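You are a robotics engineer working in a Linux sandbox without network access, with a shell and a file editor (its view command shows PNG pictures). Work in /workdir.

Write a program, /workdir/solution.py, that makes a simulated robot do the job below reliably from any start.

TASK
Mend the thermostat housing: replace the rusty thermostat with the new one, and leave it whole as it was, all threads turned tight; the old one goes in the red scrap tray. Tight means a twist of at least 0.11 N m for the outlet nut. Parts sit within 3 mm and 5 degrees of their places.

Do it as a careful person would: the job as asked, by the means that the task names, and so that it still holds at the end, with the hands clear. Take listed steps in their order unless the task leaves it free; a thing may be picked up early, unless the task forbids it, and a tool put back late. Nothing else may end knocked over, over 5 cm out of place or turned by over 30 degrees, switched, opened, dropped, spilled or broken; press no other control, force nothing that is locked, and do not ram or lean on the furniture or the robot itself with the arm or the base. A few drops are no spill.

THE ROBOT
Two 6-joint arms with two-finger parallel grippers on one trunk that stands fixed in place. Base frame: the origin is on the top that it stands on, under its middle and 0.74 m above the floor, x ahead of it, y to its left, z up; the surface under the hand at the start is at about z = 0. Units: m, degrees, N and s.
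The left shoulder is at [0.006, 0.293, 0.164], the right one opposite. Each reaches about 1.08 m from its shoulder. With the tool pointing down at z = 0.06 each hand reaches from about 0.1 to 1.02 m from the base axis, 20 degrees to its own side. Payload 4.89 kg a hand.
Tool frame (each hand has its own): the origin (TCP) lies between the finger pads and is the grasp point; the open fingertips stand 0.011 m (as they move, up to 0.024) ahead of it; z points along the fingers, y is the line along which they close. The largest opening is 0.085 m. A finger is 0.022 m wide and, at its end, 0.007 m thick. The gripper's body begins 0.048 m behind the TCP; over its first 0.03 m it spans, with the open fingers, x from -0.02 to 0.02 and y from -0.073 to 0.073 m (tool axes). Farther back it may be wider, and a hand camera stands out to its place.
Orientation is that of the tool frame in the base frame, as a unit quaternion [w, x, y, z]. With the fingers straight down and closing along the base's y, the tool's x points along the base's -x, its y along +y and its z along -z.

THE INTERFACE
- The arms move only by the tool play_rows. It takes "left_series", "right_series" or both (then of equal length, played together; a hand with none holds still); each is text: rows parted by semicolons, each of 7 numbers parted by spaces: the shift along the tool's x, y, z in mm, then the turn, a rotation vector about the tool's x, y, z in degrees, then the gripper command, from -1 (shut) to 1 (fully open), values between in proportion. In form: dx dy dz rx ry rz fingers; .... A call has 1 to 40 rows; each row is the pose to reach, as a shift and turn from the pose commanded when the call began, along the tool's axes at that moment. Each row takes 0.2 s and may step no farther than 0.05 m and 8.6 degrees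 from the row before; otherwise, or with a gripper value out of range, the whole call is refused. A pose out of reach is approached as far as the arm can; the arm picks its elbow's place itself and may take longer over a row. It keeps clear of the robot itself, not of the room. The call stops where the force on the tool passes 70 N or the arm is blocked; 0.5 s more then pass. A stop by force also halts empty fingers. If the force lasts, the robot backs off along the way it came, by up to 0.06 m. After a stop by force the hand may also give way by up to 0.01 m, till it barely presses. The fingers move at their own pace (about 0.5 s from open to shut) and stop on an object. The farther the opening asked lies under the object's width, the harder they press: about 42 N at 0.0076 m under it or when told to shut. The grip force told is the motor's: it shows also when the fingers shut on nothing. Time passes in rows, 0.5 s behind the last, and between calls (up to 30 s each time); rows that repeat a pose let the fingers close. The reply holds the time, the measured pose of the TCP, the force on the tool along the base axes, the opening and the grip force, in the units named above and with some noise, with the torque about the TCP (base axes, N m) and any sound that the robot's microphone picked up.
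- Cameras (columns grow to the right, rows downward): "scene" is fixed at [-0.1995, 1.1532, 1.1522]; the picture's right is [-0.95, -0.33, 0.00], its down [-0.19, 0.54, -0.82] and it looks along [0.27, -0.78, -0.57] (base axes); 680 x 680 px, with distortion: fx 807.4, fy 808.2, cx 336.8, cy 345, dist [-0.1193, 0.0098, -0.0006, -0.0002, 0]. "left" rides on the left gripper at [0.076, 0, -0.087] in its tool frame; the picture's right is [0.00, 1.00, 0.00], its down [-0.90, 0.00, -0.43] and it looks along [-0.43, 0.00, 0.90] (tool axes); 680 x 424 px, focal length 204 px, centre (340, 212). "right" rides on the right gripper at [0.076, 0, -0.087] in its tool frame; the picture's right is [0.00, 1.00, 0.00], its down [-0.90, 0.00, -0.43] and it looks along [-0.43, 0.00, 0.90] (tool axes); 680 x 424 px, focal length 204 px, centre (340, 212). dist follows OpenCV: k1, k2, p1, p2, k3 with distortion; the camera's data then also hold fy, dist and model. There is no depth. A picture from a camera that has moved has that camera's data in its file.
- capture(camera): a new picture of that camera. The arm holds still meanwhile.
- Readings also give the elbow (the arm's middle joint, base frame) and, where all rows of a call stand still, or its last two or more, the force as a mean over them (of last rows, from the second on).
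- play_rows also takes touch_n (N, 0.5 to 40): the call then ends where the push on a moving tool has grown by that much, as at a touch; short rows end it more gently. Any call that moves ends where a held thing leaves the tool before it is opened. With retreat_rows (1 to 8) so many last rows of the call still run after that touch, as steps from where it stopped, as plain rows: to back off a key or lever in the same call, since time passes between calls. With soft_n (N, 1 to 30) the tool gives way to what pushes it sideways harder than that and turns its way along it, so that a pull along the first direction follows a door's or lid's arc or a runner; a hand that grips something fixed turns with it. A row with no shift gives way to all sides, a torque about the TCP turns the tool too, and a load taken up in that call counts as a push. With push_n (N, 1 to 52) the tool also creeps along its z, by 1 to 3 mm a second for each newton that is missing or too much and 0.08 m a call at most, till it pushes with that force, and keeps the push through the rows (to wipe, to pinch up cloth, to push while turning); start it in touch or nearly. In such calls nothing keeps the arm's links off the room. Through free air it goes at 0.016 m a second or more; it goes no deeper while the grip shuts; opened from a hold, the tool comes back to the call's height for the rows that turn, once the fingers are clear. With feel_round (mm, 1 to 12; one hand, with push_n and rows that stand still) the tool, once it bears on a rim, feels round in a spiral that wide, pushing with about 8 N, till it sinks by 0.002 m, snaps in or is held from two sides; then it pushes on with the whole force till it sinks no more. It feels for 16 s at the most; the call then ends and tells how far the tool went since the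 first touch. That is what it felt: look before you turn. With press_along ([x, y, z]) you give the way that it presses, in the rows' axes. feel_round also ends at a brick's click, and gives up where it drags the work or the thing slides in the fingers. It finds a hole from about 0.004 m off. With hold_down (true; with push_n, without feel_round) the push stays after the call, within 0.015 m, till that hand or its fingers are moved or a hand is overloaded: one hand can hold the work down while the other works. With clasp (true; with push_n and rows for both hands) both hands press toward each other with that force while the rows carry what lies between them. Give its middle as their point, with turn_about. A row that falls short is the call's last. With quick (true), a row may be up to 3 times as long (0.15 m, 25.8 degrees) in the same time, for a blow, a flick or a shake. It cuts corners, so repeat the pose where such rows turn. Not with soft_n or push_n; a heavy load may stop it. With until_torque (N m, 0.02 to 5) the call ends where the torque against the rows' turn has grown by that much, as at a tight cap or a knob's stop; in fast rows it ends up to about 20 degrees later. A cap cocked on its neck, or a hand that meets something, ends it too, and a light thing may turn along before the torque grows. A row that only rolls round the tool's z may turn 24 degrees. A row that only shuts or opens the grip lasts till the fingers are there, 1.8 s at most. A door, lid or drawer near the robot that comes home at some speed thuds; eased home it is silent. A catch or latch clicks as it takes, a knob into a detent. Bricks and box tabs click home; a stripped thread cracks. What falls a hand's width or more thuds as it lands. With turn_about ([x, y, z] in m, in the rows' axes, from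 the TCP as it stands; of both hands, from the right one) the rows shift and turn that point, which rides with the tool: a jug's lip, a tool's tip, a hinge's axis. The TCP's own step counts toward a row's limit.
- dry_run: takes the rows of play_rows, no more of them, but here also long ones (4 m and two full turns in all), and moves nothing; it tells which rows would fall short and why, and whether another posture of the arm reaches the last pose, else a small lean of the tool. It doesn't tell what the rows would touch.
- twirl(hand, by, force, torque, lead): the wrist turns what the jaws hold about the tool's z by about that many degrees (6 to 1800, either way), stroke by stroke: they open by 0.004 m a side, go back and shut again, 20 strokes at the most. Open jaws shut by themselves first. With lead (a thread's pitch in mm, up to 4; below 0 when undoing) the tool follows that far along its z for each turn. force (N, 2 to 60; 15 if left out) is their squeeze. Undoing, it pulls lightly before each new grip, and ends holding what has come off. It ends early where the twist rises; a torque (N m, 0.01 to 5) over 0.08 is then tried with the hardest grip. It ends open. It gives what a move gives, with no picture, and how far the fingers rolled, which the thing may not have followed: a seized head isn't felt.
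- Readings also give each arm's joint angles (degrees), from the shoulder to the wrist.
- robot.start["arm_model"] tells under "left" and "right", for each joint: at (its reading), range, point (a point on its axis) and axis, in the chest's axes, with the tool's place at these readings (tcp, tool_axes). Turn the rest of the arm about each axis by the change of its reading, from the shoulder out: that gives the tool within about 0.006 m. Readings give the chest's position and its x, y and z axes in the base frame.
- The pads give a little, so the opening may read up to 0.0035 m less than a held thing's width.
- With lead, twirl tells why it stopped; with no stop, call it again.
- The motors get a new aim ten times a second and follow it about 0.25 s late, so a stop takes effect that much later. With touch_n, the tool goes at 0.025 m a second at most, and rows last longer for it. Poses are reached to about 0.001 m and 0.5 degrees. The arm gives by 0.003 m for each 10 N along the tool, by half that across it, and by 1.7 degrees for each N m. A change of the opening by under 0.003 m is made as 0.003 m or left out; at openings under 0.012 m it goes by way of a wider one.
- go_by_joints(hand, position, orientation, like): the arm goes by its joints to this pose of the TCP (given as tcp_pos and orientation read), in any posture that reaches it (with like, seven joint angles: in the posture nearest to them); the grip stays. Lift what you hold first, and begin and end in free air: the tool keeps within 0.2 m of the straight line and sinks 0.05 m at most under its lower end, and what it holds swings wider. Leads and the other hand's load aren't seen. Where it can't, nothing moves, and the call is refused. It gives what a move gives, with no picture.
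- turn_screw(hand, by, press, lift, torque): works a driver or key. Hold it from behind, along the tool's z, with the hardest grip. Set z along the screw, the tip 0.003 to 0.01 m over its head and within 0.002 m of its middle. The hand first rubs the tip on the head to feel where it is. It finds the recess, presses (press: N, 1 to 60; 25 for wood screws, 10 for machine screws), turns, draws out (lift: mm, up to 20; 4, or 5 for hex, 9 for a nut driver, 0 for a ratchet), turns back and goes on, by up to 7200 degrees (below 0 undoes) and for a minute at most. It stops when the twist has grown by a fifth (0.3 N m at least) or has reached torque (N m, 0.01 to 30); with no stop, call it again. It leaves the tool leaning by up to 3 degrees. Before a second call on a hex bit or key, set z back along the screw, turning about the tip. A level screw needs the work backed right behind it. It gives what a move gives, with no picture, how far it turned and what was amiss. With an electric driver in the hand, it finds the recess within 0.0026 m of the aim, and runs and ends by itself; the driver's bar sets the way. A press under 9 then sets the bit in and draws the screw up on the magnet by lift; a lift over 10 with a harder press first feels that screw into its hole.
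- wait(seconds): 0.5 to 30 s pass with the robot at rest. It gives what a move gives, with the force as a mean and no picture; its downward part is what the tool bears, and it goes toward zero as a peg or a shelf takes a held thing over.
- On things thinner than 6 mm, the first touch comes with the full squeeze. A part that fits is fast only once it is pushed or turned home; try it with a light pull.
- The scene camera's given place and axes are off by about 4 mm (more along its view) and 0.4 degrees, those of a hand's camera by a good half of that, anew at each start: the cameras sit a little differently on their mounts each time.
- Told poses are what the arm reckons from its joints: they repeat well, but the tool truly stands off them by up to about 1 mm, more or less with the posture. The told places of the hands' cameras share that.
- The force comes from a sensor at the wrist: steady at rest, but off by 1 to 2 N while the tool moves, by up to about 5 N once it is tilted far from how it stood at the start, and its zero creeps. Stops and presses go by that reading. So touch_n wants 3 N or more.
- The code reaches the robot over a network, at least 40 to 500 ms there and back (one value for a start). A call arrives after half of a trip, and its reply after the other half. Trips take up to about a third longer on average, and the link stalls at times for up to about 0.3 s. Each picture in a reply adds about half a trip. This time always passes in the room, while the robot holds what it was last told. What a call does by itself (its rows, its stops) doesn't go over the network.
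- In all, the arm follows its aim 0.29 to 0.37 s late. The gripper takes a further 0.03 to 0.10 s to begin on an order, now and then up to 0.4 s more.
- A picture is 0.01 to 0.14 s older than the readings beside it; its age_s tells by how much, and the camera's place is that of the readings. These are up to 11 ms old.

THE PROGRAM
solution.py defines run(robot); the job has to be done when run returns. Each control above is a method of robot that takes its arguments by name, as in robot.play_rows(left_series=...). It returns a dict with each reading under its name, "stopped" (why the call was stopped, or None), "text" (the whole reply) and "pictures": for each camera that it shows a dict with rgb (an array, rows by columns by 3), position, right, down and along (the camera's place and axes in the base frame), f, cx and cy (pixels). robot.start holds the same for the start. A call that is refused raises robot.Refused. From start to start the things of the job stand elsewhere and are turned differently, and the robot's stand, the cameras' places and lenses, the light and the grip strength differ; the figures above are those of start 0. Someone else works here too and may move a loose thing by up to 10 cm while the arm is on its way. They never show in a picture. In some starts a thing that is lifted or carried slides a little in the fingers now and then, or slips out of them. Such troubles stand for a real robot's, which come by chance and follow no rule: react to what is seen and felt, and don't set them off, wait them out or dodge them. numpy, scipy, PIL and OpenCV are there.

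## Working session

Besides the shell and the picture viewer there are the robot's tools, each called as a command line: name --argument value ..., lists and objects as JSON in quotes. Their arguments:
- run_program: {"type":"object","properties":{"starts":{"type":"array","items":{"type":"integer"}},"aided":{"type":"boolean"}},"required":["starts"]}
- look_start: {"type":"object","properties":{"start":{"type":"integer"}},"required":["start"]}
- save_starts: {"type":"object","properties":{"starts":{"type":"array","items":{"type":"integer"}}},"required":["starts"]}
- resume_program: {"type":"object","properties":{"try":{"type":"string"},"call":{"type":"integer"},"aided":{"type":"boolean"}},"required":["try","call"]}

Start 0 reads:
time: 0.0
left_tcp_pos: [0.4635, 0.1032, 0.3904]
left_orientation: [0.0, 0.0, 1.0, 0.0]
left_ft_force: [-0.2, -0.1, -0.3]
left_moment: [0.01, -0.02, 0.01]
left_gripper_width: 0.0851
left_gripper_force: 0.2
left_joint angles: [23.0, 0.7, 0.0, 82.9, 83.7, 90.0, 23.0]
left_elbow: [0.0619, 0.411, 0.5889]
right_tcp_pos: [0.504, -0.2462, 0.388]
right_orientation: [0.0, 0.001, 1.0, 0.0]
right_ft_force: [-0.1, 0.0, 0.1]
right_moment: [-0.01, -0.01, 0.0]
right_gripper_width: 0.0851
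right_gripper_force: 0.0
right_joint angles: [5.1, -4.3, 0.0, 88.2, 83.9, 90.0, 5.2]
right_elbow: [0.027, -0.4158, 0.588]
chest position: [-0.0002, -0.0001, 0.1639]
chest axes: [[1.0, 0.0, 0.0], [0.0, 1.0, 0.0], [0.0, 0.0, 1.0]]
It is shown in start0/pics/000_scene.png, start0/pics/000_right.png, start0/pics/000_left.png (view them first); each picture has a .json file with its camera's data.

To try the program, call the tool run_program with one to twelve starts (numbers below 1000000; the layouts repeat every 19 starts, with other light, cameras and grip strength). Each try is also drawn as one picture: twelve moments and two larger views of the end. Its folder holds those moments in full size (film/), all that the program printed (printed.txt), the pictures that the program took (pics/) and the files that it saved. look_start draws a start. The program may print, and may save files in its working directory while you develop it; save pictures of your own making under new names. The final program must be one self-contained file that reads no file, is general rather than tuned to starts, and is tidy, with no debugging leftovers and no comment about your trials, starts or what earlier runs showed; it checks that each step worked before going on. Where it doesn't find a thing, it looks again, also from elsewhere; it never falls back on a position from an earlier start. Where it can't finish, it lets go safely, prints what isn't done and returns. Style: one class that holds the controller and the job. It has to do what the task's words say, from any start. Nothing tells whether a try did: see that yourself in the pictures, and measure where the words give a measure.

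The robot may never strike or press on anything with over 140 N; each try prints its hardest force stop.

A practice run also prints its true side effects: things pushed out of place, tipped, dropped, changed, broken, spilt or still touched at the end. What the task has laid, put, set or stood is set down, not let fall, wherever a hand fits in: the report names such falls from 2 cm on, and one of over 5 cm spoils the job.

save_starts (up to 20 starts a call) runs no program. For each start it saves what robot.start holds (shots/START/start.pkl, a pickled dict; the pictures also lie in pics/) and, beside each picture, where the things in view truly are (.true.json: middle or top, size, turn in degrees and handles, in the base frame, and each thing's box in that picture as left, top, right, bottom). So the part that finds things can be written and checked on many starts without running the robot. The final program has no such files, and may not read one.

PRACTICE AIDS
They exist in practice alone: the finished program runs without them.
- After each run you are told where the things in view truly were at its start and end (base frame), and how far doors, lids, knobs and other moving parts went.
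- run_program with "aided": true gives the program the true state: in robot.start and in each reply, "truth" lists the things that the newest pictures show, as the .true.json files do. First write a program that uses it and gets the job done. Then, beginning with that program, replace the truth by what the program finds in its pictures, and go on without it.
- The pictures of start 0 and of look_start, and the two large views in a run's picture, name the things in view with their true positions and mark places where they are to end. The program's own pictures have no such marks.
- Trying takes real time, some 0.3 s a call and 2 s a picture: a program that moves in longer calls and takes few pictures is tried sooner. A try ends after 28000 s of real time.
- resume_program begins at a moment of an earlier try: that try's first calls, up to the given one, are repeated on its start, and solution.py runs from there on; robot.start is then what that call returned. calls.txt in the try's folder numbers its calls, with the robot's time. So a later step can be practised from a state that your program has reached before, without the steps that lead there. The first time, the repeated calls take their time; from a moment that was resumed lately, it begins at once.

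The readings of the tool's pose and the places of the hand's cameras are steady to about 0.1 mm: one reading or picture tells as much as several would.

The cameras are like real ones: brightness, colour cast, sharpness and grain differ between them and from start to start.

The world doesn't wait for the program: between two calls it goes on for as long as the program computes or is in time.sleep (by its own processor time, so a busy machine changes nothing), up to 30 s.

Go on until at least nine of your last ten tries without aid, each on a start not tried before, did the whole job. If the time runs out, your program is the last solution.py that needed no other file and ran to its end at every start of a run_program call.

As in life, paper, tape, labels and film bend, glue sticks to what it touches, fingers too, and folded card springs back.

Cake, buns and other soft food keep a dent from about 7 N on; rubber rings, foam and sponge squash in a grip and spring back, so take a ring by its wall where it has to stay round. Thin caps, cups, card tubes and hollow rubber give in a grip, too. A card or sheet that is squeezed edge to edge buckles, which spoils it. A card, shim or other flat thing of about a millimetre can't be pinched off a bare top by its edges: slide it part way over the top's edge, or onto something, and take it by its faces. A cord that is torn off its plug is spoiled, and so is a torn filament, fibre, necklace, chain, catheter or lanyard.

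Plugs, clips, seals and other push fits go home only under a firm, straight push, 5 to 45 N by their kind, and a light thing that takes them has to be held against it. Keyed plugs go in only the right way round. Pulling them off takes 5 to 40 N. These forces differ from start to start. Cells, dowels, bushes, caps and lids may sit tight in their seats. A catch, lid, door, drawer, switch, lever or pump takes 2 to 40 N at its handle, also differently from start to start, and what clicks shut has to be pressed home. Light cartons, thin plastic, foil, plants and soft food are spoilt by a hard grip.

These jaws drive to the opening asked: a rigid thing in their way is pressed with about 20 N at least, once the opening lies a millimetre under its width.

```bash
cd /workdir; ls -laR . | head -50; cat start0/pics/*.json
```

```text
.:
total 16
drwxr-xr-x  4 agent agent 4096 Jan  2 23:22 .
drwxr-xr-x 22 root  root  4096 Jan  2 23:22 ..
drwxr-xr-x  2 agent agent 4096 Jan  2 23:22 pics
drwxr-xr-x  3 agent agent 4096 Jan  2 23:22 start0

./pics:
total 8
drwxr-xr-x 2 agent agent 4096 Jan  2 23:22 .
drwxr-xr-x 4 agent agent 4096 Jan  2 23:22 ..

./start0:
total 12
drwxr-xr-x 3 agent agent 4096 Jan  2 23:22 .
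drwxr-xr-x 4 agent agent 4096 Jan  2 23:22 ..
drwxr-xr-x 2 agent agent 4096 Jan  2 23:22 pics

./start0/pics:
total 1456
drwxr-xr-x 2 agent agent   4096 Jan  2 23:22 .
drwxr-xr-x 3 agent agent   4096 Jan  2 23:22 ..
-rw-r--r-- 1 agent agent    195 Jan  1  1970 000_left.json
-rw-r--r-- 1 agent agent 410433 Jan  1  1970 000_left.png
-rw-r--r-- 1 agent agent    196 Jan  1  1970 000_right.json
-rw-r--r-- 1 agent agent 411860 Jan  1  1970 000_right.png
-rw-r--r-- 1 agent agent    280 Jan  1  1970 000_scene.json
-rw-r--r-- 1 agent agent 639154 Jan  1  1970 000_scene.png
{"position": [0.3862, 0.1034, 0.4769], "right": [0.0003, 1.0, 0.0005], "down": [0.9025, -0.0006, 0.4306], "along": [0.4306, 0.0003, -0.9025], "f": 203.9, "cx": 340.0, "cy": 212.0, "age_s": 0.028}{"position": [0.4291, -0.246, 0.4751], "right": [0.0017, 1.0, 0.0004], "down": [0.9026, -0.0016, 0.4307], "along": [0.4307, -0.0003, -0.9026], "f": 203.9, "cx": 340.0, "cy": 212.0, "age_s": 0.042}{"position": [-0.1995, 1.1532, 1.1522], "right": [-0.9453, -0.3263, 0.0], "down": [-0.1856, 0.5375, -0.8226], "along": [0.2684, -0.7775, -0.5687], "f": 807.4, "cx": 336.8, "cy": 345.0, "fy": 808.2, "dist": [-0.1193, 0.0098, -0.0006, -0.0002, 0], "model": "radial", "age_s": 0.035}
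```

View /workdir/start0/pics/000_scene.png

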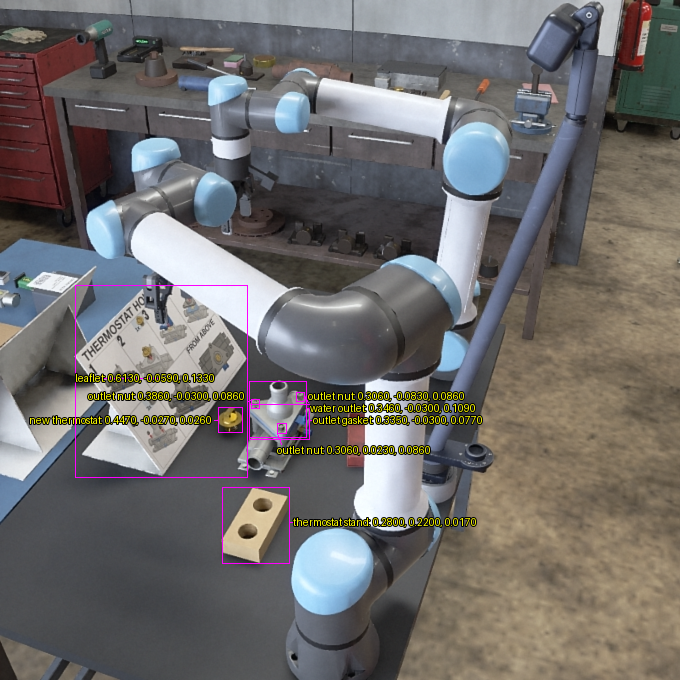

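View /workdir/start0/pics/000_right.png

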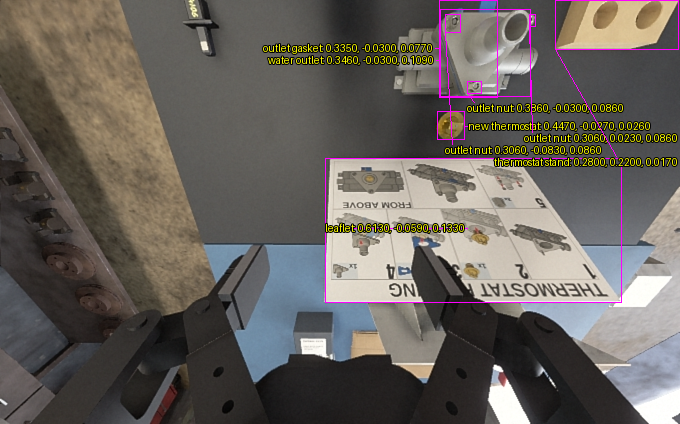

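View /workdir/start0/pics/000_left.png

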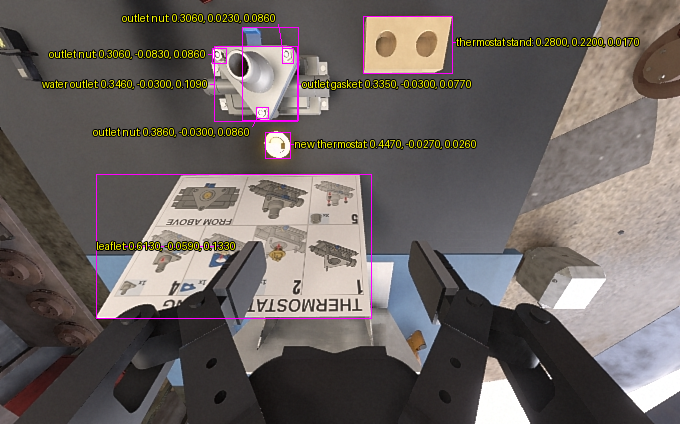

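save_starts --starts '[0,1,2,3,4,5,6,7,8,9,10,11,12,13,14,15,16,17,18]'

```text
shots/0: start.pkl, pics/000_scene.true.json, pics/000_right.true.json, pics/000_left.true.json
shots/1: start.pkl, pics/000_scene.true.json, pics/000_right.true.json, pics/000_left.true.json
shots/2: start.pkl, pics/000_scene.true.json, pics/000_right.true.json, pics/000_left.true.json
shots/3: start.pkl, pics/000_scene.true.json, pics/000_right.true.json, pics/000_left.true.json
shots/4: start.pkl, pics/000_scene.true.json, pics/000_right.true.json, pics/000_left.true.json
shots/5: start.pkl, pics/000_scene.true.json, pics/000_right.true.json, pics/000_left.true.json
shots/6: start.pkl, pics/000_scene.true.json, pics/000_right.true.json, pics/000_left.true.json
shots/7: start.pkl, pics/000_scene.true.json, pics/000_right.true.json, pics/000_left.true.json
shots/8: start.pkl, pics/000_scene.true.json, pics/000_right.true.json, pics/000_left.true.json
shots/9: start.pkl, pics/000_scene.true.json, pics/000_right.true.json, pics/000_left.true.json
shots/10: start.pkl, pics/000_scene.true.json, pics/000_right.true.json, pics/000_left.true.json
shots/11: start.pkl, pics/000_scene.true.json, pics/000_right.true.json, pics/000_left.true.json
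shots/12: start.pkl, pics/000_scene.true.json, pics/000_right.true.json, pics/000_left.true.json
shots/13: start.pkl, pics/000_scene.true.json, pics/000_right.true.json, pics/000_left.true.json
shots/14: start.pkl, pics/000_scene.true.json, pics/000_right.true.json, pics/000_left.true.json
shots/15: start.pkl, pics/000_scene.true.json, pics/000_right.true.json, pics/000_left.true.json
shots/16: start.pkl, pics/000_scene.true.json, pics/000_right.true.json, pics/000_left.true.json
shots/17: start.pkl, pics/000_scene.true.json, pics/000_right.true.json, pics/000_left.true.json
shots/18: start.pkl, pics/000_scene.true.json, pics/000_right.true.json, pics/000_left.true.json
```

```bash
cd /workdir; nproc; free -g; python3 -c "import cv2, scipy, numpy, sys; print(cv2.__version__, scipy.__version__, numpy.__version__, sys.version)"; pip list 2>/dev/null
```

```text
2
               total        used        free      shared  buff/cache   available
Mem:               3           0           3           0           0           3
Swap:              0           0           0
4.12.0 1.16.1 2.3.5 3.13.15 (main, Aug  5 2026, 12:25:43) [GCC 15.3.0]
```

```bash
cd /workdir; cat shots/0/pics/000_scene.true.json; echo; cat shots/0/pics/000_left.true.json; python3 -c "
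import pickle
d=pickle.load(open('shots/0/start.pkl','rb'))
for k,v in d.items():
    if k!='pictures': print(k, v)
for k,v in d['pictures'].items(): print(k,{a:(b if a!='rgb' else b.shape) for a,b in v.items()})
"
```

```text
{"time_s": 0.0, "things": [{"name": "new thermostat", "centre": [0.447, -0.027, 0.026], "size": [0.051, 0.051, 0.051], "yaw": -93.0, "tilt": 0, "foot_top_z": [0.0, 0.051], "box": [218, 407, 242, 432]}, {"name": "outlet gasket", "centre": [0.335, -0.03, 0.077], "size": [0.132, 0.127, 0.017], "yaw": -90.0, "tilt": 0, "foot_top_z": [0.068, 0.085], "box": [249, 404, 309, 439]}, {"name": "water outlet", "centre": [0.346, -0.03, 0.109], "size": [0.132, 0.106, 0.076], "yaw": -90.0, "tilt": 0, "foot_top_z": [0.071, 0.147], "box": [249, 381, 306, 437]}, {"name": "outlet nut", "centre": [0.386, -0.03, 0.086], "size": [0.017, 0.017, 0.012], "yaw": -90.0, "tilt": 0, "foot_top_z": [0.08, 0.092], "box": [251, 399, 259, 408]}, {"name": "outlet nut", "centre": [0.306, 0.023, 0.086], "size": [0.017, 0.017, 0.012], "yaw": -90.0, "tilt": 0, "foot_top_z": [0.08, 0.092], "box": [277, 423, 286, 433]}, {"name": "outlet nut", "centre": [0.306, -0.083, 0.086], "size": [0.017, 0.017, 0.012], "yaw": -90.0, "tilt": 0, "foot_top_z": [0.08, 0.092], "box": [296, 392, 304, 401]}, {"name": "leaflet", "centre": [0.613, -0.059, 0.133], "size": [0.42, 0.193, 0.265], "yaw": -90.0, "tilt": 0, "foot_top_z": [0.0, 0.265], "box": [75, 285, 247, 477]}, {"name": "thermostat stand", "centre": [0.28, 0.22, 0.017], "size": [0.14, 0.072, 0.034], "yaw": -90.0, "tilt": 0, "foot_top_z": [0.0, 0.034], "box": [222, 487, 289, 563]}]}
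{"time_s": 0.0, "things": [{"name": "new thermostat", "centre": [0.447, -0.027, 0.026], "size": [0.051, 0.051, 0.051], "yaw": -93.0, "tilt": 0, "foot_top_z": [0.0, 0.051], "box": [265, 132, 290, 158]}, {"name": "outlet gasket", "centre": [0.335, -0.03, 0.077], "size": [0.132, 0.127, 0.017], "yaw": -90.0, "tilt": 0, "foot_top_z": [0.068, 0.085], "box": [242, 27, 298, 120]}, {"name": "water outlet", "centre": [0.346, -0.03, 0.109], "size": [0.132, 0.106, 0.076], "yaw": -90.0, "tilt": 0, "foot_top_z": [0.071, 0.147], "box": [214, 46, 297, 121]}, {"name": "outlet nut", "centre": [0.386, -0.03, 0.086], "size": [0.017, 0.017, 0.012], "yaw": -90.0, "tilt": 0, "foot_top_z": [0.08, 0.092], "box": [256, 107, 268, 118]}, {"name": "outlet nut", "centre": [0.306, 0.023, 0.086], "size": [0.017, 0.017, 0.012], "yaw": -90.0, "tilt": 0, "foot_top_z": [0.08, 0.092], "box": [282, 48, 293, 63]}, {"name": "outlet nut", "centre": [0.306, -0.083, 0.086], "size": [0.017, 0.017, 0.012], "yaw": -90.0, "tilt": 0, "foot_top_z": [0.08, 0.092], "box": [212, 48, 226, 63]}, {"name": "leaflet", "centre": [0.613, -0.059, 0.133], "size": [0.42, 0.193, 0.265], "yaw": -90.0, "tilt": 0, "foot_top_z": [0.0, 0.265], "box": [96, 174, 371, 318]}, {"name": "thermostat stand", "centre": [0.28, 0.22, 0.017], "size": [0.14, 0.072, 0.034], "yaw": -90.0, "tilt": 0, "foot_top_z": [0.0, 0.034], "box": [363, 16, 452, 73]}]}stopped None
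text time: 0.0
left_tcp_pos: [0.4635, 0.1032, 0.3904]
left_orientation: [0.0, 0.0, 1.0, 0.0]
left_ft_force: [-0.2, -0.1, -0.3]
left_moment: [0.01, -0.02, 0.01]
left_gripper_width: 0.0851
left_gripper_force: 0.2
left_joint angles: [23.0, 0.7, 0.0, 82.9, 83.7, 90.0, 23.0]
left_elbow: [0.0619, 0.411, 0.5889]
right_tcp_pos: [0.504, -0.2462, 0.388]
right_orientation: [0.0, 0.001, 1.0, 0.0]
right_ft_force: [-0.1, 0.0, 0.1]
right_moment: [-0.01, -0.01, 0.0]
right_gripper_width: 0.0851
right_gripper_force: 0.0
right_joint angles: [5.1, -4.3, 0.0, 88.2, 83.9, 90.0, 5.2]
right_elbow: [0.027, -0.4158, 0.588]
chest position: [-0.0002, -0.0001, 0.1639]
chest axes: [[1.0, 0.0, 0.0], [0.0, 1.0, 0.0], [0.0, 0.0, 1.0]]
time 0.0
left_tcp_pos [0.4635, 0.1032, 0.3904]
left_orientation [0.0, 0.0, 1.0, 0.0]
left_ft_force [-0.2, -0.1, -0.3]
left_moment [0.01, -0.02, 0.01]
left_gripper_width 0.0851
left_gripper_force 0.2
left_joint angles [23.0, 0.7, 0.0, 82.9, 83.7, 90.0, 23.0]
left_elbow [0.0619, 0.411, 0.5889]
right_tcp_pos [0.504, -0.2462, 0.388]
right_orientation [0.0, 0.001, 1.0, 0.0]
right_ft_force [-0.1, 0.0, 0.1]
right_moment [-0.01, -0.01, 0.0]
right_gripper_width 0.0851
right_gripper_force 0.0
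right_joint angles [5.1, -4.3, 0.0, 88.2, 83.9, 90.0, 5.2]
right_elbow [0.027, -0.4158, 0.588]
chest position [-0.0002, -0.0001, 0.1639]
chest axes [[1.0, 0.0, 0.0], [0.0, 1.0, 0.0], [0.0, 0.0, 1.0]]
arm_model {'left': {'at': [22.99, 0.71, 0.01, 82.94, 83.69, 89.98, 22.97], 'range': [[-170.0, 170.0], [-95.0, 112.0], [0.0, 0.0], [2.0, 164.0], [-66.0, 273.0], [-170.0, 170.0], [-175.0, 175.0]], 'point': [[0.06, 0.42, 0.0], [0.0061, 0.293, 0.0], [0.0061, 0.293, 0.0], [0.0621, 0.4115, 0.425], [0.4208, 0.2593, 0.4683], [0.3712, 0.1424, 0.4683], [0.4633, 0.1033, 0.3684]], 'axis': [[0.0, 0.0, -1.0], [0.3906, 0.9206, 0.0], [0.0, 0.0, 0.0], [0.3906, 0.9206, 0.0], [-0.3906, -0.9206, 0.0], [0.9206, -0.3906, 0.0006], [-0.0004, 0.0006, 1.0]], 'slides': [False, False, False, False, False, False, False], 'tcp': [0.4634, 0.1032, 0.2263], 'tool_axes': [[-1.0, 0.0003, -0.0004], [0.0003, 1.0, -0.0006], [0.0004, -0.0006, -1.0]]}, 'right': {'at': [5.07, -4.34, 0.0, 88.19, 83.86, 90.04, 5.16], 'range': [[-170.0, 170.0], [-95.0, 112.0], [0.0, 0.0], [2.0, 164.0], [-66.0, 273.0], [-170.0, 170.0], [-175.0, 175.0]], 'point': [[0.06, -0.42, 0.0], [0.0478, -0.2825, 0.0], [0.0478, -0.2825, 0.0], [0.0273, -0.4159, 0.4238], [0.4155, -0.3814, 0.4658], [0.4043, -0.2549, 0.4658], [0.504, -0.2461, 0.3659]], 'axis': [[0.0, 0.0, 1.0], [-0.0884, 0.9961, 0.0], [0.0, 0.0, 0.0], [-0.0884, 0.9961, 0.0], [0.0884, -0.9961, 0.0], [-0.9961, -0.0884, -0.0003], [0.0003, -0.0006, -1.0]], 'slides': [False, False, False, False, False, False, False], 'tcp': [0.504, -0.2462, 0.2238], 'tool_axes': [[-1.0, 0.0016, -0.0003], [0.0016, 1.0, -0.0006], [0.0003, -0.0006, -1.0]]}}
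scene {'position': array([-0.1995,  1.1532,  1.1522]), 'right': array([-0.9453, -0.3263,  0.    ]), 'down': array([-0.1856,  0.5375, -0.8226]), 'along': array([ 0.2684, -0.7775, -0.5687]), 'f': 807.4, 'cx': 336.8, 'cy': 345.0, 'fy': 808.2, 'dist': array([-0.1193,  0.0098, -0.0006, -0.0002,  0.    ]), 'model': 'radial', 'age_s': 0.035, 'rgb': (680, 680, 3)}
right {'position': array([ 0.4291, -0.246 ,  0.4751]), 'right': array([1.7e-03, 1.0e+00, 4.0e-04]), 'down': array([ 0.9026, -0.0016,  0.4307]), 'along': array([ 4.307e-01, -3.000e-04, -9.026e-01]), 'f': 203.9, 'cx': 340.0, 'cy': 212.0, 'age_s': 0.042, 'rgb': (424, 680, 3)}
left {'position': array([0.3862, 0.1034, 0.4769]), 'right': array([3.e-04, 1.e+00, 5.e-04]), 'down': array([ 9.025e-01, -6.000e-04,  4.306e-01]), 'along': array([ 4.306e-01,  3.000e-04, -9.025e-01]), 'f': 203.9, 'cx': 340.0, 'cy': 212.0, 'age_s': 0.028, 'rgb': (424, 680, 3)}
```

```bash
cd /workdir; mkdir -p v; python3 -c "
import cv2, numpy as np
for n,(a,b) in enumerate([(1,7),(7,13),(13,19)]):
    ims=[cv2.imread(f'shots/{i}/pics/000_scene.png') for i in range(a,b)]
    print([i.shape for i in ims])
    cv2.imwrite(f'v/sc{n}.png',np.vstack([np.hstack(ims[:3]),np.hstack(ims[3:])]))
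"
```

```text
[(680, 680, 3), (680, 680, 3), (680, 680, 3), (680, 680, 3), (680, 680, 3), (680, 680, 3)]
[(680, 680, 3), (680, 680, 3), (680, 680, 3), (680, 680, 3), (680, 680, 3), (680, 680, 3)]
[(680, 680, 3), (680, 680, 3), (680, 680, 3), (680, 680, 3), (680, 680, 3), (680, 680, 3)]
```

View /workdir/v/sc0.png

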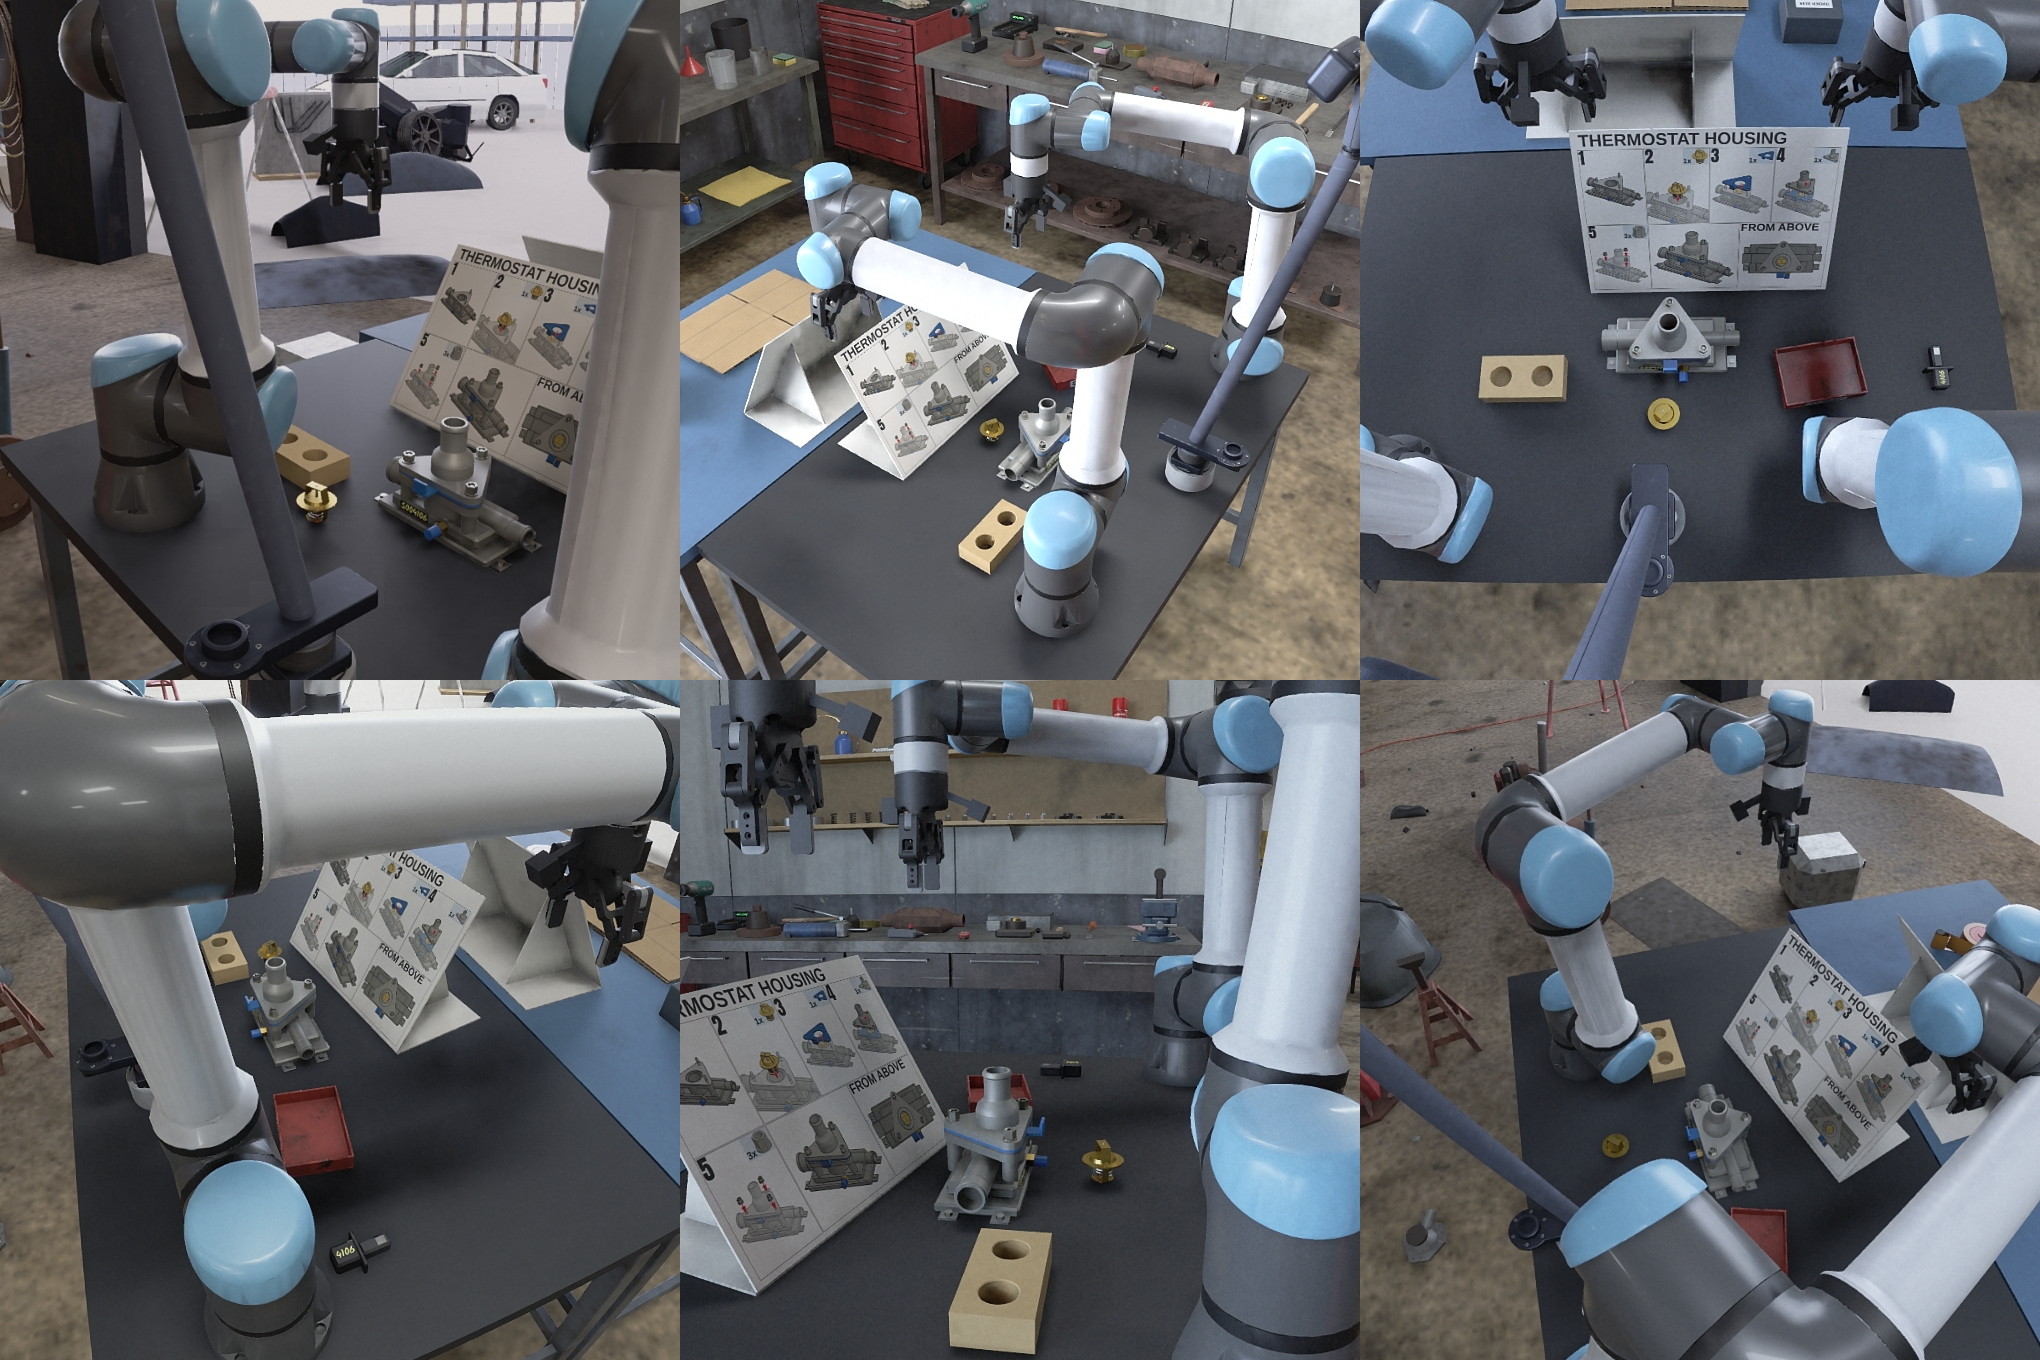

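```bash
cd /workdir; python3 -c "
import json,pickle
for i in range(19):
    seen={}
    for c in ['scene','left','right']:
        for t in json.load(open(f'shots/{i}/pics/000_{c}.true.json'))['things']:
            seen.setdefault((t['name'],tuple(t['centre'])),[t,''])[1]+=c[0]
    d=pickle.load(open(f'shots/{i}/start.pkl','rb'))
    print('==',i,d['left_tcp_pos'],d['right_tcp_pos'],d['pictures']['scene']['position'], d['chest position'])
    for k,(t,c) in sorted(seen.items()):
        print('  ',t['name'],t['centre'],t['size'] if i<3 or t['name'] not in ('leaflet','thermostat stand','outlet nut') else '',t['yaw'],t['tilt'] or '',c)
"
```

```text
== 0 [0.4635, 0.1032, 0.3904] [0.504, -0.2462, 0.388] [-0.1995  1.1532  1.1522] [-0.0002, -0.0001, 0.1639]
   leaflet [0.613, -0.059, 0.133] [0.42, 0.193, 0.265] -90.0  slr
   new thermostat [0.447, -0.027, 0.026] [0.051, 0.051, 0.051] -93.0  slr
   outlet gasket [0.335, -0.03, 0.077] [0.132, 0.127, 0.017] -90.0  slr
   outlet nut [0.306, -0.083, 0.086] [0.017, 0.017, 0.012] -90.0  slr
   outlet nut [0.306, 0.023, 0.086] [0.017, 0.017, 0.012] -90.0  slr
   outlet nut [0.386, -0.03, 0.086] [0.017, 0.017, 0.012] -90.0  slr
   thermostat stand [0.28, 0.22, 0.017] [0.14, 0.072, 0.034] -90.0  slr
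   water outlet [0.346, -0.03, 0.109] [0.132, 0.106, 0.076] -90.0  slrTraceback (most recent call last):
  File "<string>", line 7, in <module>
    seen.setdefault((t['name'],tuple(t['centre'])),[t,''])[1]+=c[0]
                                     ~^^^^^^^^^^
KeyError: 'centre'
```

```bash
cd /workdir; python3 -c "
import json,pickle
shown=set()
for i in range(19):
    seen={}
    for c in ['scene','left','right']:
        for t in json.load(open(f'shots/{i}/pics/000_{c}.true.json'))['things']:
            if t['name'] not in shown: shown.add(t['name']); print('     NEW',t)
            seen.setdefault((t['name'],tuple(t.get('centre',t.get('top',[])))),[t,''])[1]+=c[0]
    d=pickle.load(open(f'shots/{i}/start.pkl','rb'))
    print('==',i,d['left_tcp_pos'],d['right_tcp_pos'],d['pictures']['scene']['position'], d['pictures']['left']['f'],d['pictures']['left']['rgb'].shape)
    s=''
    for k,(t,c) in sorted(seen.items()):
        if t['name'] in ('outlet nut','outlet gasket'): continue
        s+=f\" | {t['name'][:12]} {list(k[1])} {t.get('yaw')} {t.get('tilt') or ''}{c}\"
    print(s)
"
```

```text
     NEW {'name': 'new thermostat', 'centre': [0.447, -0.027, 0.026], 'size': [0.051, 0.051, 0.051], 'yaw': -93.0, 'tilt': 0, 'foot_top_z': [0.0, 0.051], 'box': [218, 407, 242, 432]}
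     NEW {'name': 'outlet gasket', 'centre': [0.335, -0.03, 0.077], 'size': [0.132, 0.127, 0.017], 'yaw': -90.0, 'tilt': 0, 'foot_top_z': [0.068, 0.085], 'box': [249, 404, 309, 439]}
     NEW {'name': 'water outlet', 'centre': [0.346, -0.03, 0.109], 'size': [0.132, 0.106, 0.076], 'yaw': -90.0, 'tilt': 0, 'foot_top_z': [0.071, 0.147], 'box': [249, 381, 306, 437]}
     NEW {'name': 'outlet nut', 'centre': [0.386, -0.03, 0.086], 'size': [0.017, 0.017, 0.012], 'yaw': -90.0, 'tilt': 0, 'foot_top_z': [0.08, 0.092], 'box': [251, 399, 259, 408]}
     NEW {'name': 'leaflet', 'centre': [0.613, -0.059, 0.133], 'size': [0.42, 0.193, 0.265], 'yaw': -90.0, 'tilt': 0, 'foot_top_z': [0.0, 0.265], 'box': [75, 285, 247, 477]}
     NEW {'name': 'thermostat stand', 'centre': [0.28, 0.22, 0.017], 'size': [0.14, 0.072, 0.034], 'yaw': -90.0, 'tilt': 0, 'foot_top_z': [0.0, 0.034], 'box': [222, 487, 289, 563]}
== 0 [0.4635, 0.1032, 0.3904] [0.504, -0.2462, 0.388] [-0.1995  1.1532  1.1522] 203.9 (424, 680, 3)
 | leaflet [0.613, -0.059, 0.133] -90.0 slr | new thermost [0.447, -0.027, 0.026] -93.0 slr | thermostat s [0.28, 0.22, 0.017] -90.0 slr | water outlet [0.346, -0.03, 0.109] -90.0 slr
     NEW {'name': 'red scrap tray', 'top': [0.351, -0.182, 0.004], 'size': [0.13, 0.09], 'yaw': -125.0}
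== 1 [0.5083, 0.5127, 0.3456] [0.5551, -0.077, 0.3773] [-0.3533 -0.4772  0.5698] 203.9 (424, 680, 3)
 | leaflet [0.613, 0.229, 0.133] -93.0 slr | new thermost [0.208, 0.24, 0.026] -78.0 slr | red scrap tr [0.351, -0.182, 0.004] -125.0 slr | red scrap tr [0.351, -0.182, 0.014] -125.0 slr | thermostat s [0.28, 0.37, 0.017] -90.0 slr | water outlet [0.346, 0.12, 0.109] -90.0 slr
== 2 [0.5459, 0.3728, 0.3925] [0.4667, -0.0864, 0.3819] [-0.3805  1.1688  1.246 ] 203.9 (424, 680, 3)
 | leaflet [0.577, 0.143, 0.133] -90.0 slr | new thermost [0.405, 0.146, 0.026] 59.0 slr | red scrap tr [0.372, -0.151, 0.004] -127.0 slr | red scrap tr [0.372, -0.151, 0.014] -127.0 slr | water outlet [0.296, 0.12, 0.109] -90.0 slr
     NEW {'name': 'rusty thermostat', 'centre': [0.28, -0.03, 0.063], 'size': [0.051, 0.051, 0.051], 'yaw': -90.0, 'tilt': 0, 'foot_top_z': [0.037, 0.088], 'box': [303, 325, 316, 330]}
== 3 [0.4627, 0.1057, 0.4038] [0.473, -0.3018, 0.3768] [-0.0458 -0.0609  1.0317] 203.9 (424, 680, 3)
 | leaflet [0.487, -0.096, 0.133] -90.0 slr | new thermost [0.164, -0.017, 0.026] -48.0 slr | red scrap tr [0.234, -0.282, 0.004] -82.0 slr | red scrap tr [0.234, -0.282, 0.014] -82.0 slr | rusty thermo [0.28, -0.03, 0.063] -90.0 slr | water outlet [0.296, -0.03, 0.109] -90.0 slr
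== 4 [0.4769, 0.4774, 0.3335] [0.5133, -0.2819, 0.3333] [ 0.041  -0.6965  0.6758] 203.9 (424, 680, 3)
 | leaflet [0.459, 0.148, 0.133] -82.0 slr | new thermost [0.272, 0.281, 0.026] 27.0 slr | red scrap tr [0.198, -0.184, 0.004] -101.0 slr | water outlet [0.246, 0.07, 0.109] -90.0 slr
== 5 [0.4901, 0.2733, 0.4159] [0.4635, -0.1031, 0.3672] [0.1861 0.8703 0.3909] 203.9 (424, 680, 3)
 | leaflet [0.558, 0.128, 0.133] -103.0 slr | new thermost [0.199, 0.055, 0.026] -74.0 slr | red scrap tr [0.381, -0.221, 0.004] -76.0 slr | red scrap tr [0.381, -0.221, 0.014] -76.0 slr | water outlet [0.346, 0.07, 0.109] -90.0 slr
== 6 [0.5089, 0.5099, 0.3931] [0.5598, -0.043, 0.3469] [ 0.0958 -0.3681  0.9918] 203.9 (424, 680, 3)
 | leaflet [0.524, 0.202, 0.133] -75.0 slr | new thermost [0.086, 0.156, 0.026] -41.0 slr | red scrap tr [0.29, -0.105, 0.014] -109.0 slr | water outlet [0.296, 0.12, 0.109] -90.0 slr
== 7 [0.3783, 0.0882, 0.4282] [0.5745, -0.3562, 0.3687] [-8.000e-04  3.562e-01  8.850e-01] 203.9 (424, 680, 3)
 | leaflet [0.531, -0.004, 0.133] -89.0 slr | new thermost [0.382, 0.218, 0.026] -111.0 slr | red scrap tr [0.31, -0.337, 0.004] -73.0 slr | red scrap tr [0.31, -0.337, 0.014] -73.0 slr | rusty thermo [0.33, -0.03, 0.063] -90.0 slr | thermostat s [0.28, 0.22, 0.017] -90.0 slr | water outlet [0.346, -0.03, 0.109] -90.0 slr
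== 8 [0.5049, 0.2453, 0.4185] [0.4613, -0.1127, 0.3757] [0.0713 0.7946 0.4828] 203.9 (424, 680, 3)
 | leaflet [0.558, 0.04, 0.133] -96.0 slr | new thermost [0.223, 0.143, 0.026] 82.0 slr | red scrap tr [0.32, -0.21, 0.004] -118.0 slr | red scrap tr [0.32, -0.21, 0.014] -118.0 slr | water outlet [0.346, 0.07, 0.109] -90.0 slr
== 9 [0.588, 0.3071, 0.3679] [0.5168, -0.2187, 0.4044] [ 0.2841 -0.828   0.4396] 203.9 (424, 680, 3)
 | leaflet [0.577, -0.045, 0.133] -77.0 slr | new thermost [0.159, 0.111, 0.026] -55.0 slr | red scrap tr [0.204, -0.12, 0.004] -90.0 slr | water outlet [0.346, 0.02, 0.109] -90.0 slr
== 10 [0.4589, 0.4016, 0.4258] [0.558, -0.061, 0.33] [0.1399 0.8305 0.6525] 203.9 (424, 680, 3)
 | leaflet [0.58, 0.084, 0.133] -96.0 slr | new thermost [0.296, 0.202, 0.026] 2.0 slr | red scrap tr [0.234, -0.123, 0.004] -62.0 slr | water outlet [0.346, 0.07, 0.109] -90.0 slr
== 11 [0.4666, 0.0874, 0.3918] [0.5024, -0.2494, 0.326] [-0.1967 -1.0557  0.9214] 203.9 (424, 680, 3)
 | leaflet [0.557, -0.062, 0.133] -93.0 slr | new thermost [0.103, 0.198, 0.026] 1.0 slr | red scrap tr [0.21, -0.336, 0.004] -70.0 slr | red scrap tr [0.21, -0.336, 0.014] -70.0 slr | water outlet [0.296, -0.03, 0.109] -90.0 slr
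== 12 [0.5599, 0.0327, 0.3282] [0.5041, -0.4956, 0.3699] [-0.0437 -0.0817  1.0088] 203.9 (424, 680, 3)
 | leaflet [0.48, -0.097, 0.133] -89.0 slr | leaflet [0.776, 0.0, 0.133] 90.0 slr | new thermost [0.309, 0.041, 0.026] 9.0 slr | red scrap tr [0.249, -0.293, 0.004] -57.0 slr | rusty thermo [0.23, -0.08, 0.063] -90.0 slr | water outlet [0.246, -0.08, 0.109] -90.0 slr
== 13 [0.4907, 0.2721, 0.3963] [0.4613, -0.112, 0.4076] [-0.0379  0.6963  0.7278] 203.9 (424, 680, 3)
 | leaflet [0.575, -0.058, 0.133] -95.0 slr | new thermost [0.139, 0.221, 0.026] 166.0 slr | red scrap tr [0.352, -0.203, 0.004] -71.0 slr | red scrap tr [0.352, -0.203, 0.014] -71.0 slr | thermostat s [0.28, 0.32, 0.017] -90.0 slr | water outlet [0.346, 0.07, 0.109] -90.0 slr
== 14 [0.51, 0.2328, 0.3927] [0.5343, -0.1716, 0.3554] [-0.0053 -0.6622  0.6337] 203.9 (424, 680, 3)
 | leaflet [0.542, 0.165, 0.133] -86.0 slr | new thermost [0.169, 0.004, 0.026] 36.0 slr | red scrap tr [0.22, -0.157, 0.004] -70.0 slr | thermostat s [0.28, 0.32, 0.017] -90.0 slr | water outlet [0.346, 0.07, 0.109] -90.0 slr
== 15 [0.5056, 0.244, 0.3559] [0.4613, -0.1096, 0.4098] [0.0052 0.2685 1.0192] 203.9 (424, 680, 3)
 | leaflet [0.523, -0.001, 0.133] -94.0 slr | new thermost [0.347, 0.136, 0.026] 154.0 slr | red scrap tr [0.127, -0.114, 0.004] -109.0 slr | rusty thermo [0.28, 0.02, 0.063] -90.0 slr | thermostat s [0.23, 0.27, 0.017] -90.0 slr | water outlet [0.296, 0.02, 0.109] -90.0 slr
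== 16 [0.6392, 0.3633, 0.3324] [0.4683, -0.0779, 0.4137] [ 0.0304 -0.3457  0.9644] 203.9 (424, 680, 3)
 | leaflet [0.616, 0.019, 0.133] -91.0 slr | leaflet [0.876, 0.15, 0.133] 90.0 slr | new thermost [0.438, -0.003, 0.026] 60.0 slr | red scrap tr [0.147, 0.045, 0.004] 74.0 slr | water outlet [0.346, 0.07, 0.109] -90.0 slr
== 17 [0.5662, 0.3365, 0.3713] [0.4636, -0.1012, 0.3569] [-0.0251  0.7351  0.7711] 203.9 (424, 680, 3)
 | leaflet [0.602, 0.032, 0.133] -85.0 slr | new thermost [0.375, 0.231, 0.026] -36.0 slr | water outlet [0.346, 0.07, 0.109] -90.0 slr
== 18 [0.4757, 0.4276, 0.4147] [0.4744, 0.0155, 0.4149] [-0.1425 -0.308   0.9672] 203.9 (424, 680, 3)
 | leaflet [0.466, 0.229, 0.133] -89.0 slr | new thermost [0.145, 0.145, 0.026] -100.0 slr | red scrap tr [0.154, -0.126, 0.004] -80.0 slr | water outlet [0.296, 0.12, 0.109] -90.0 slr
```

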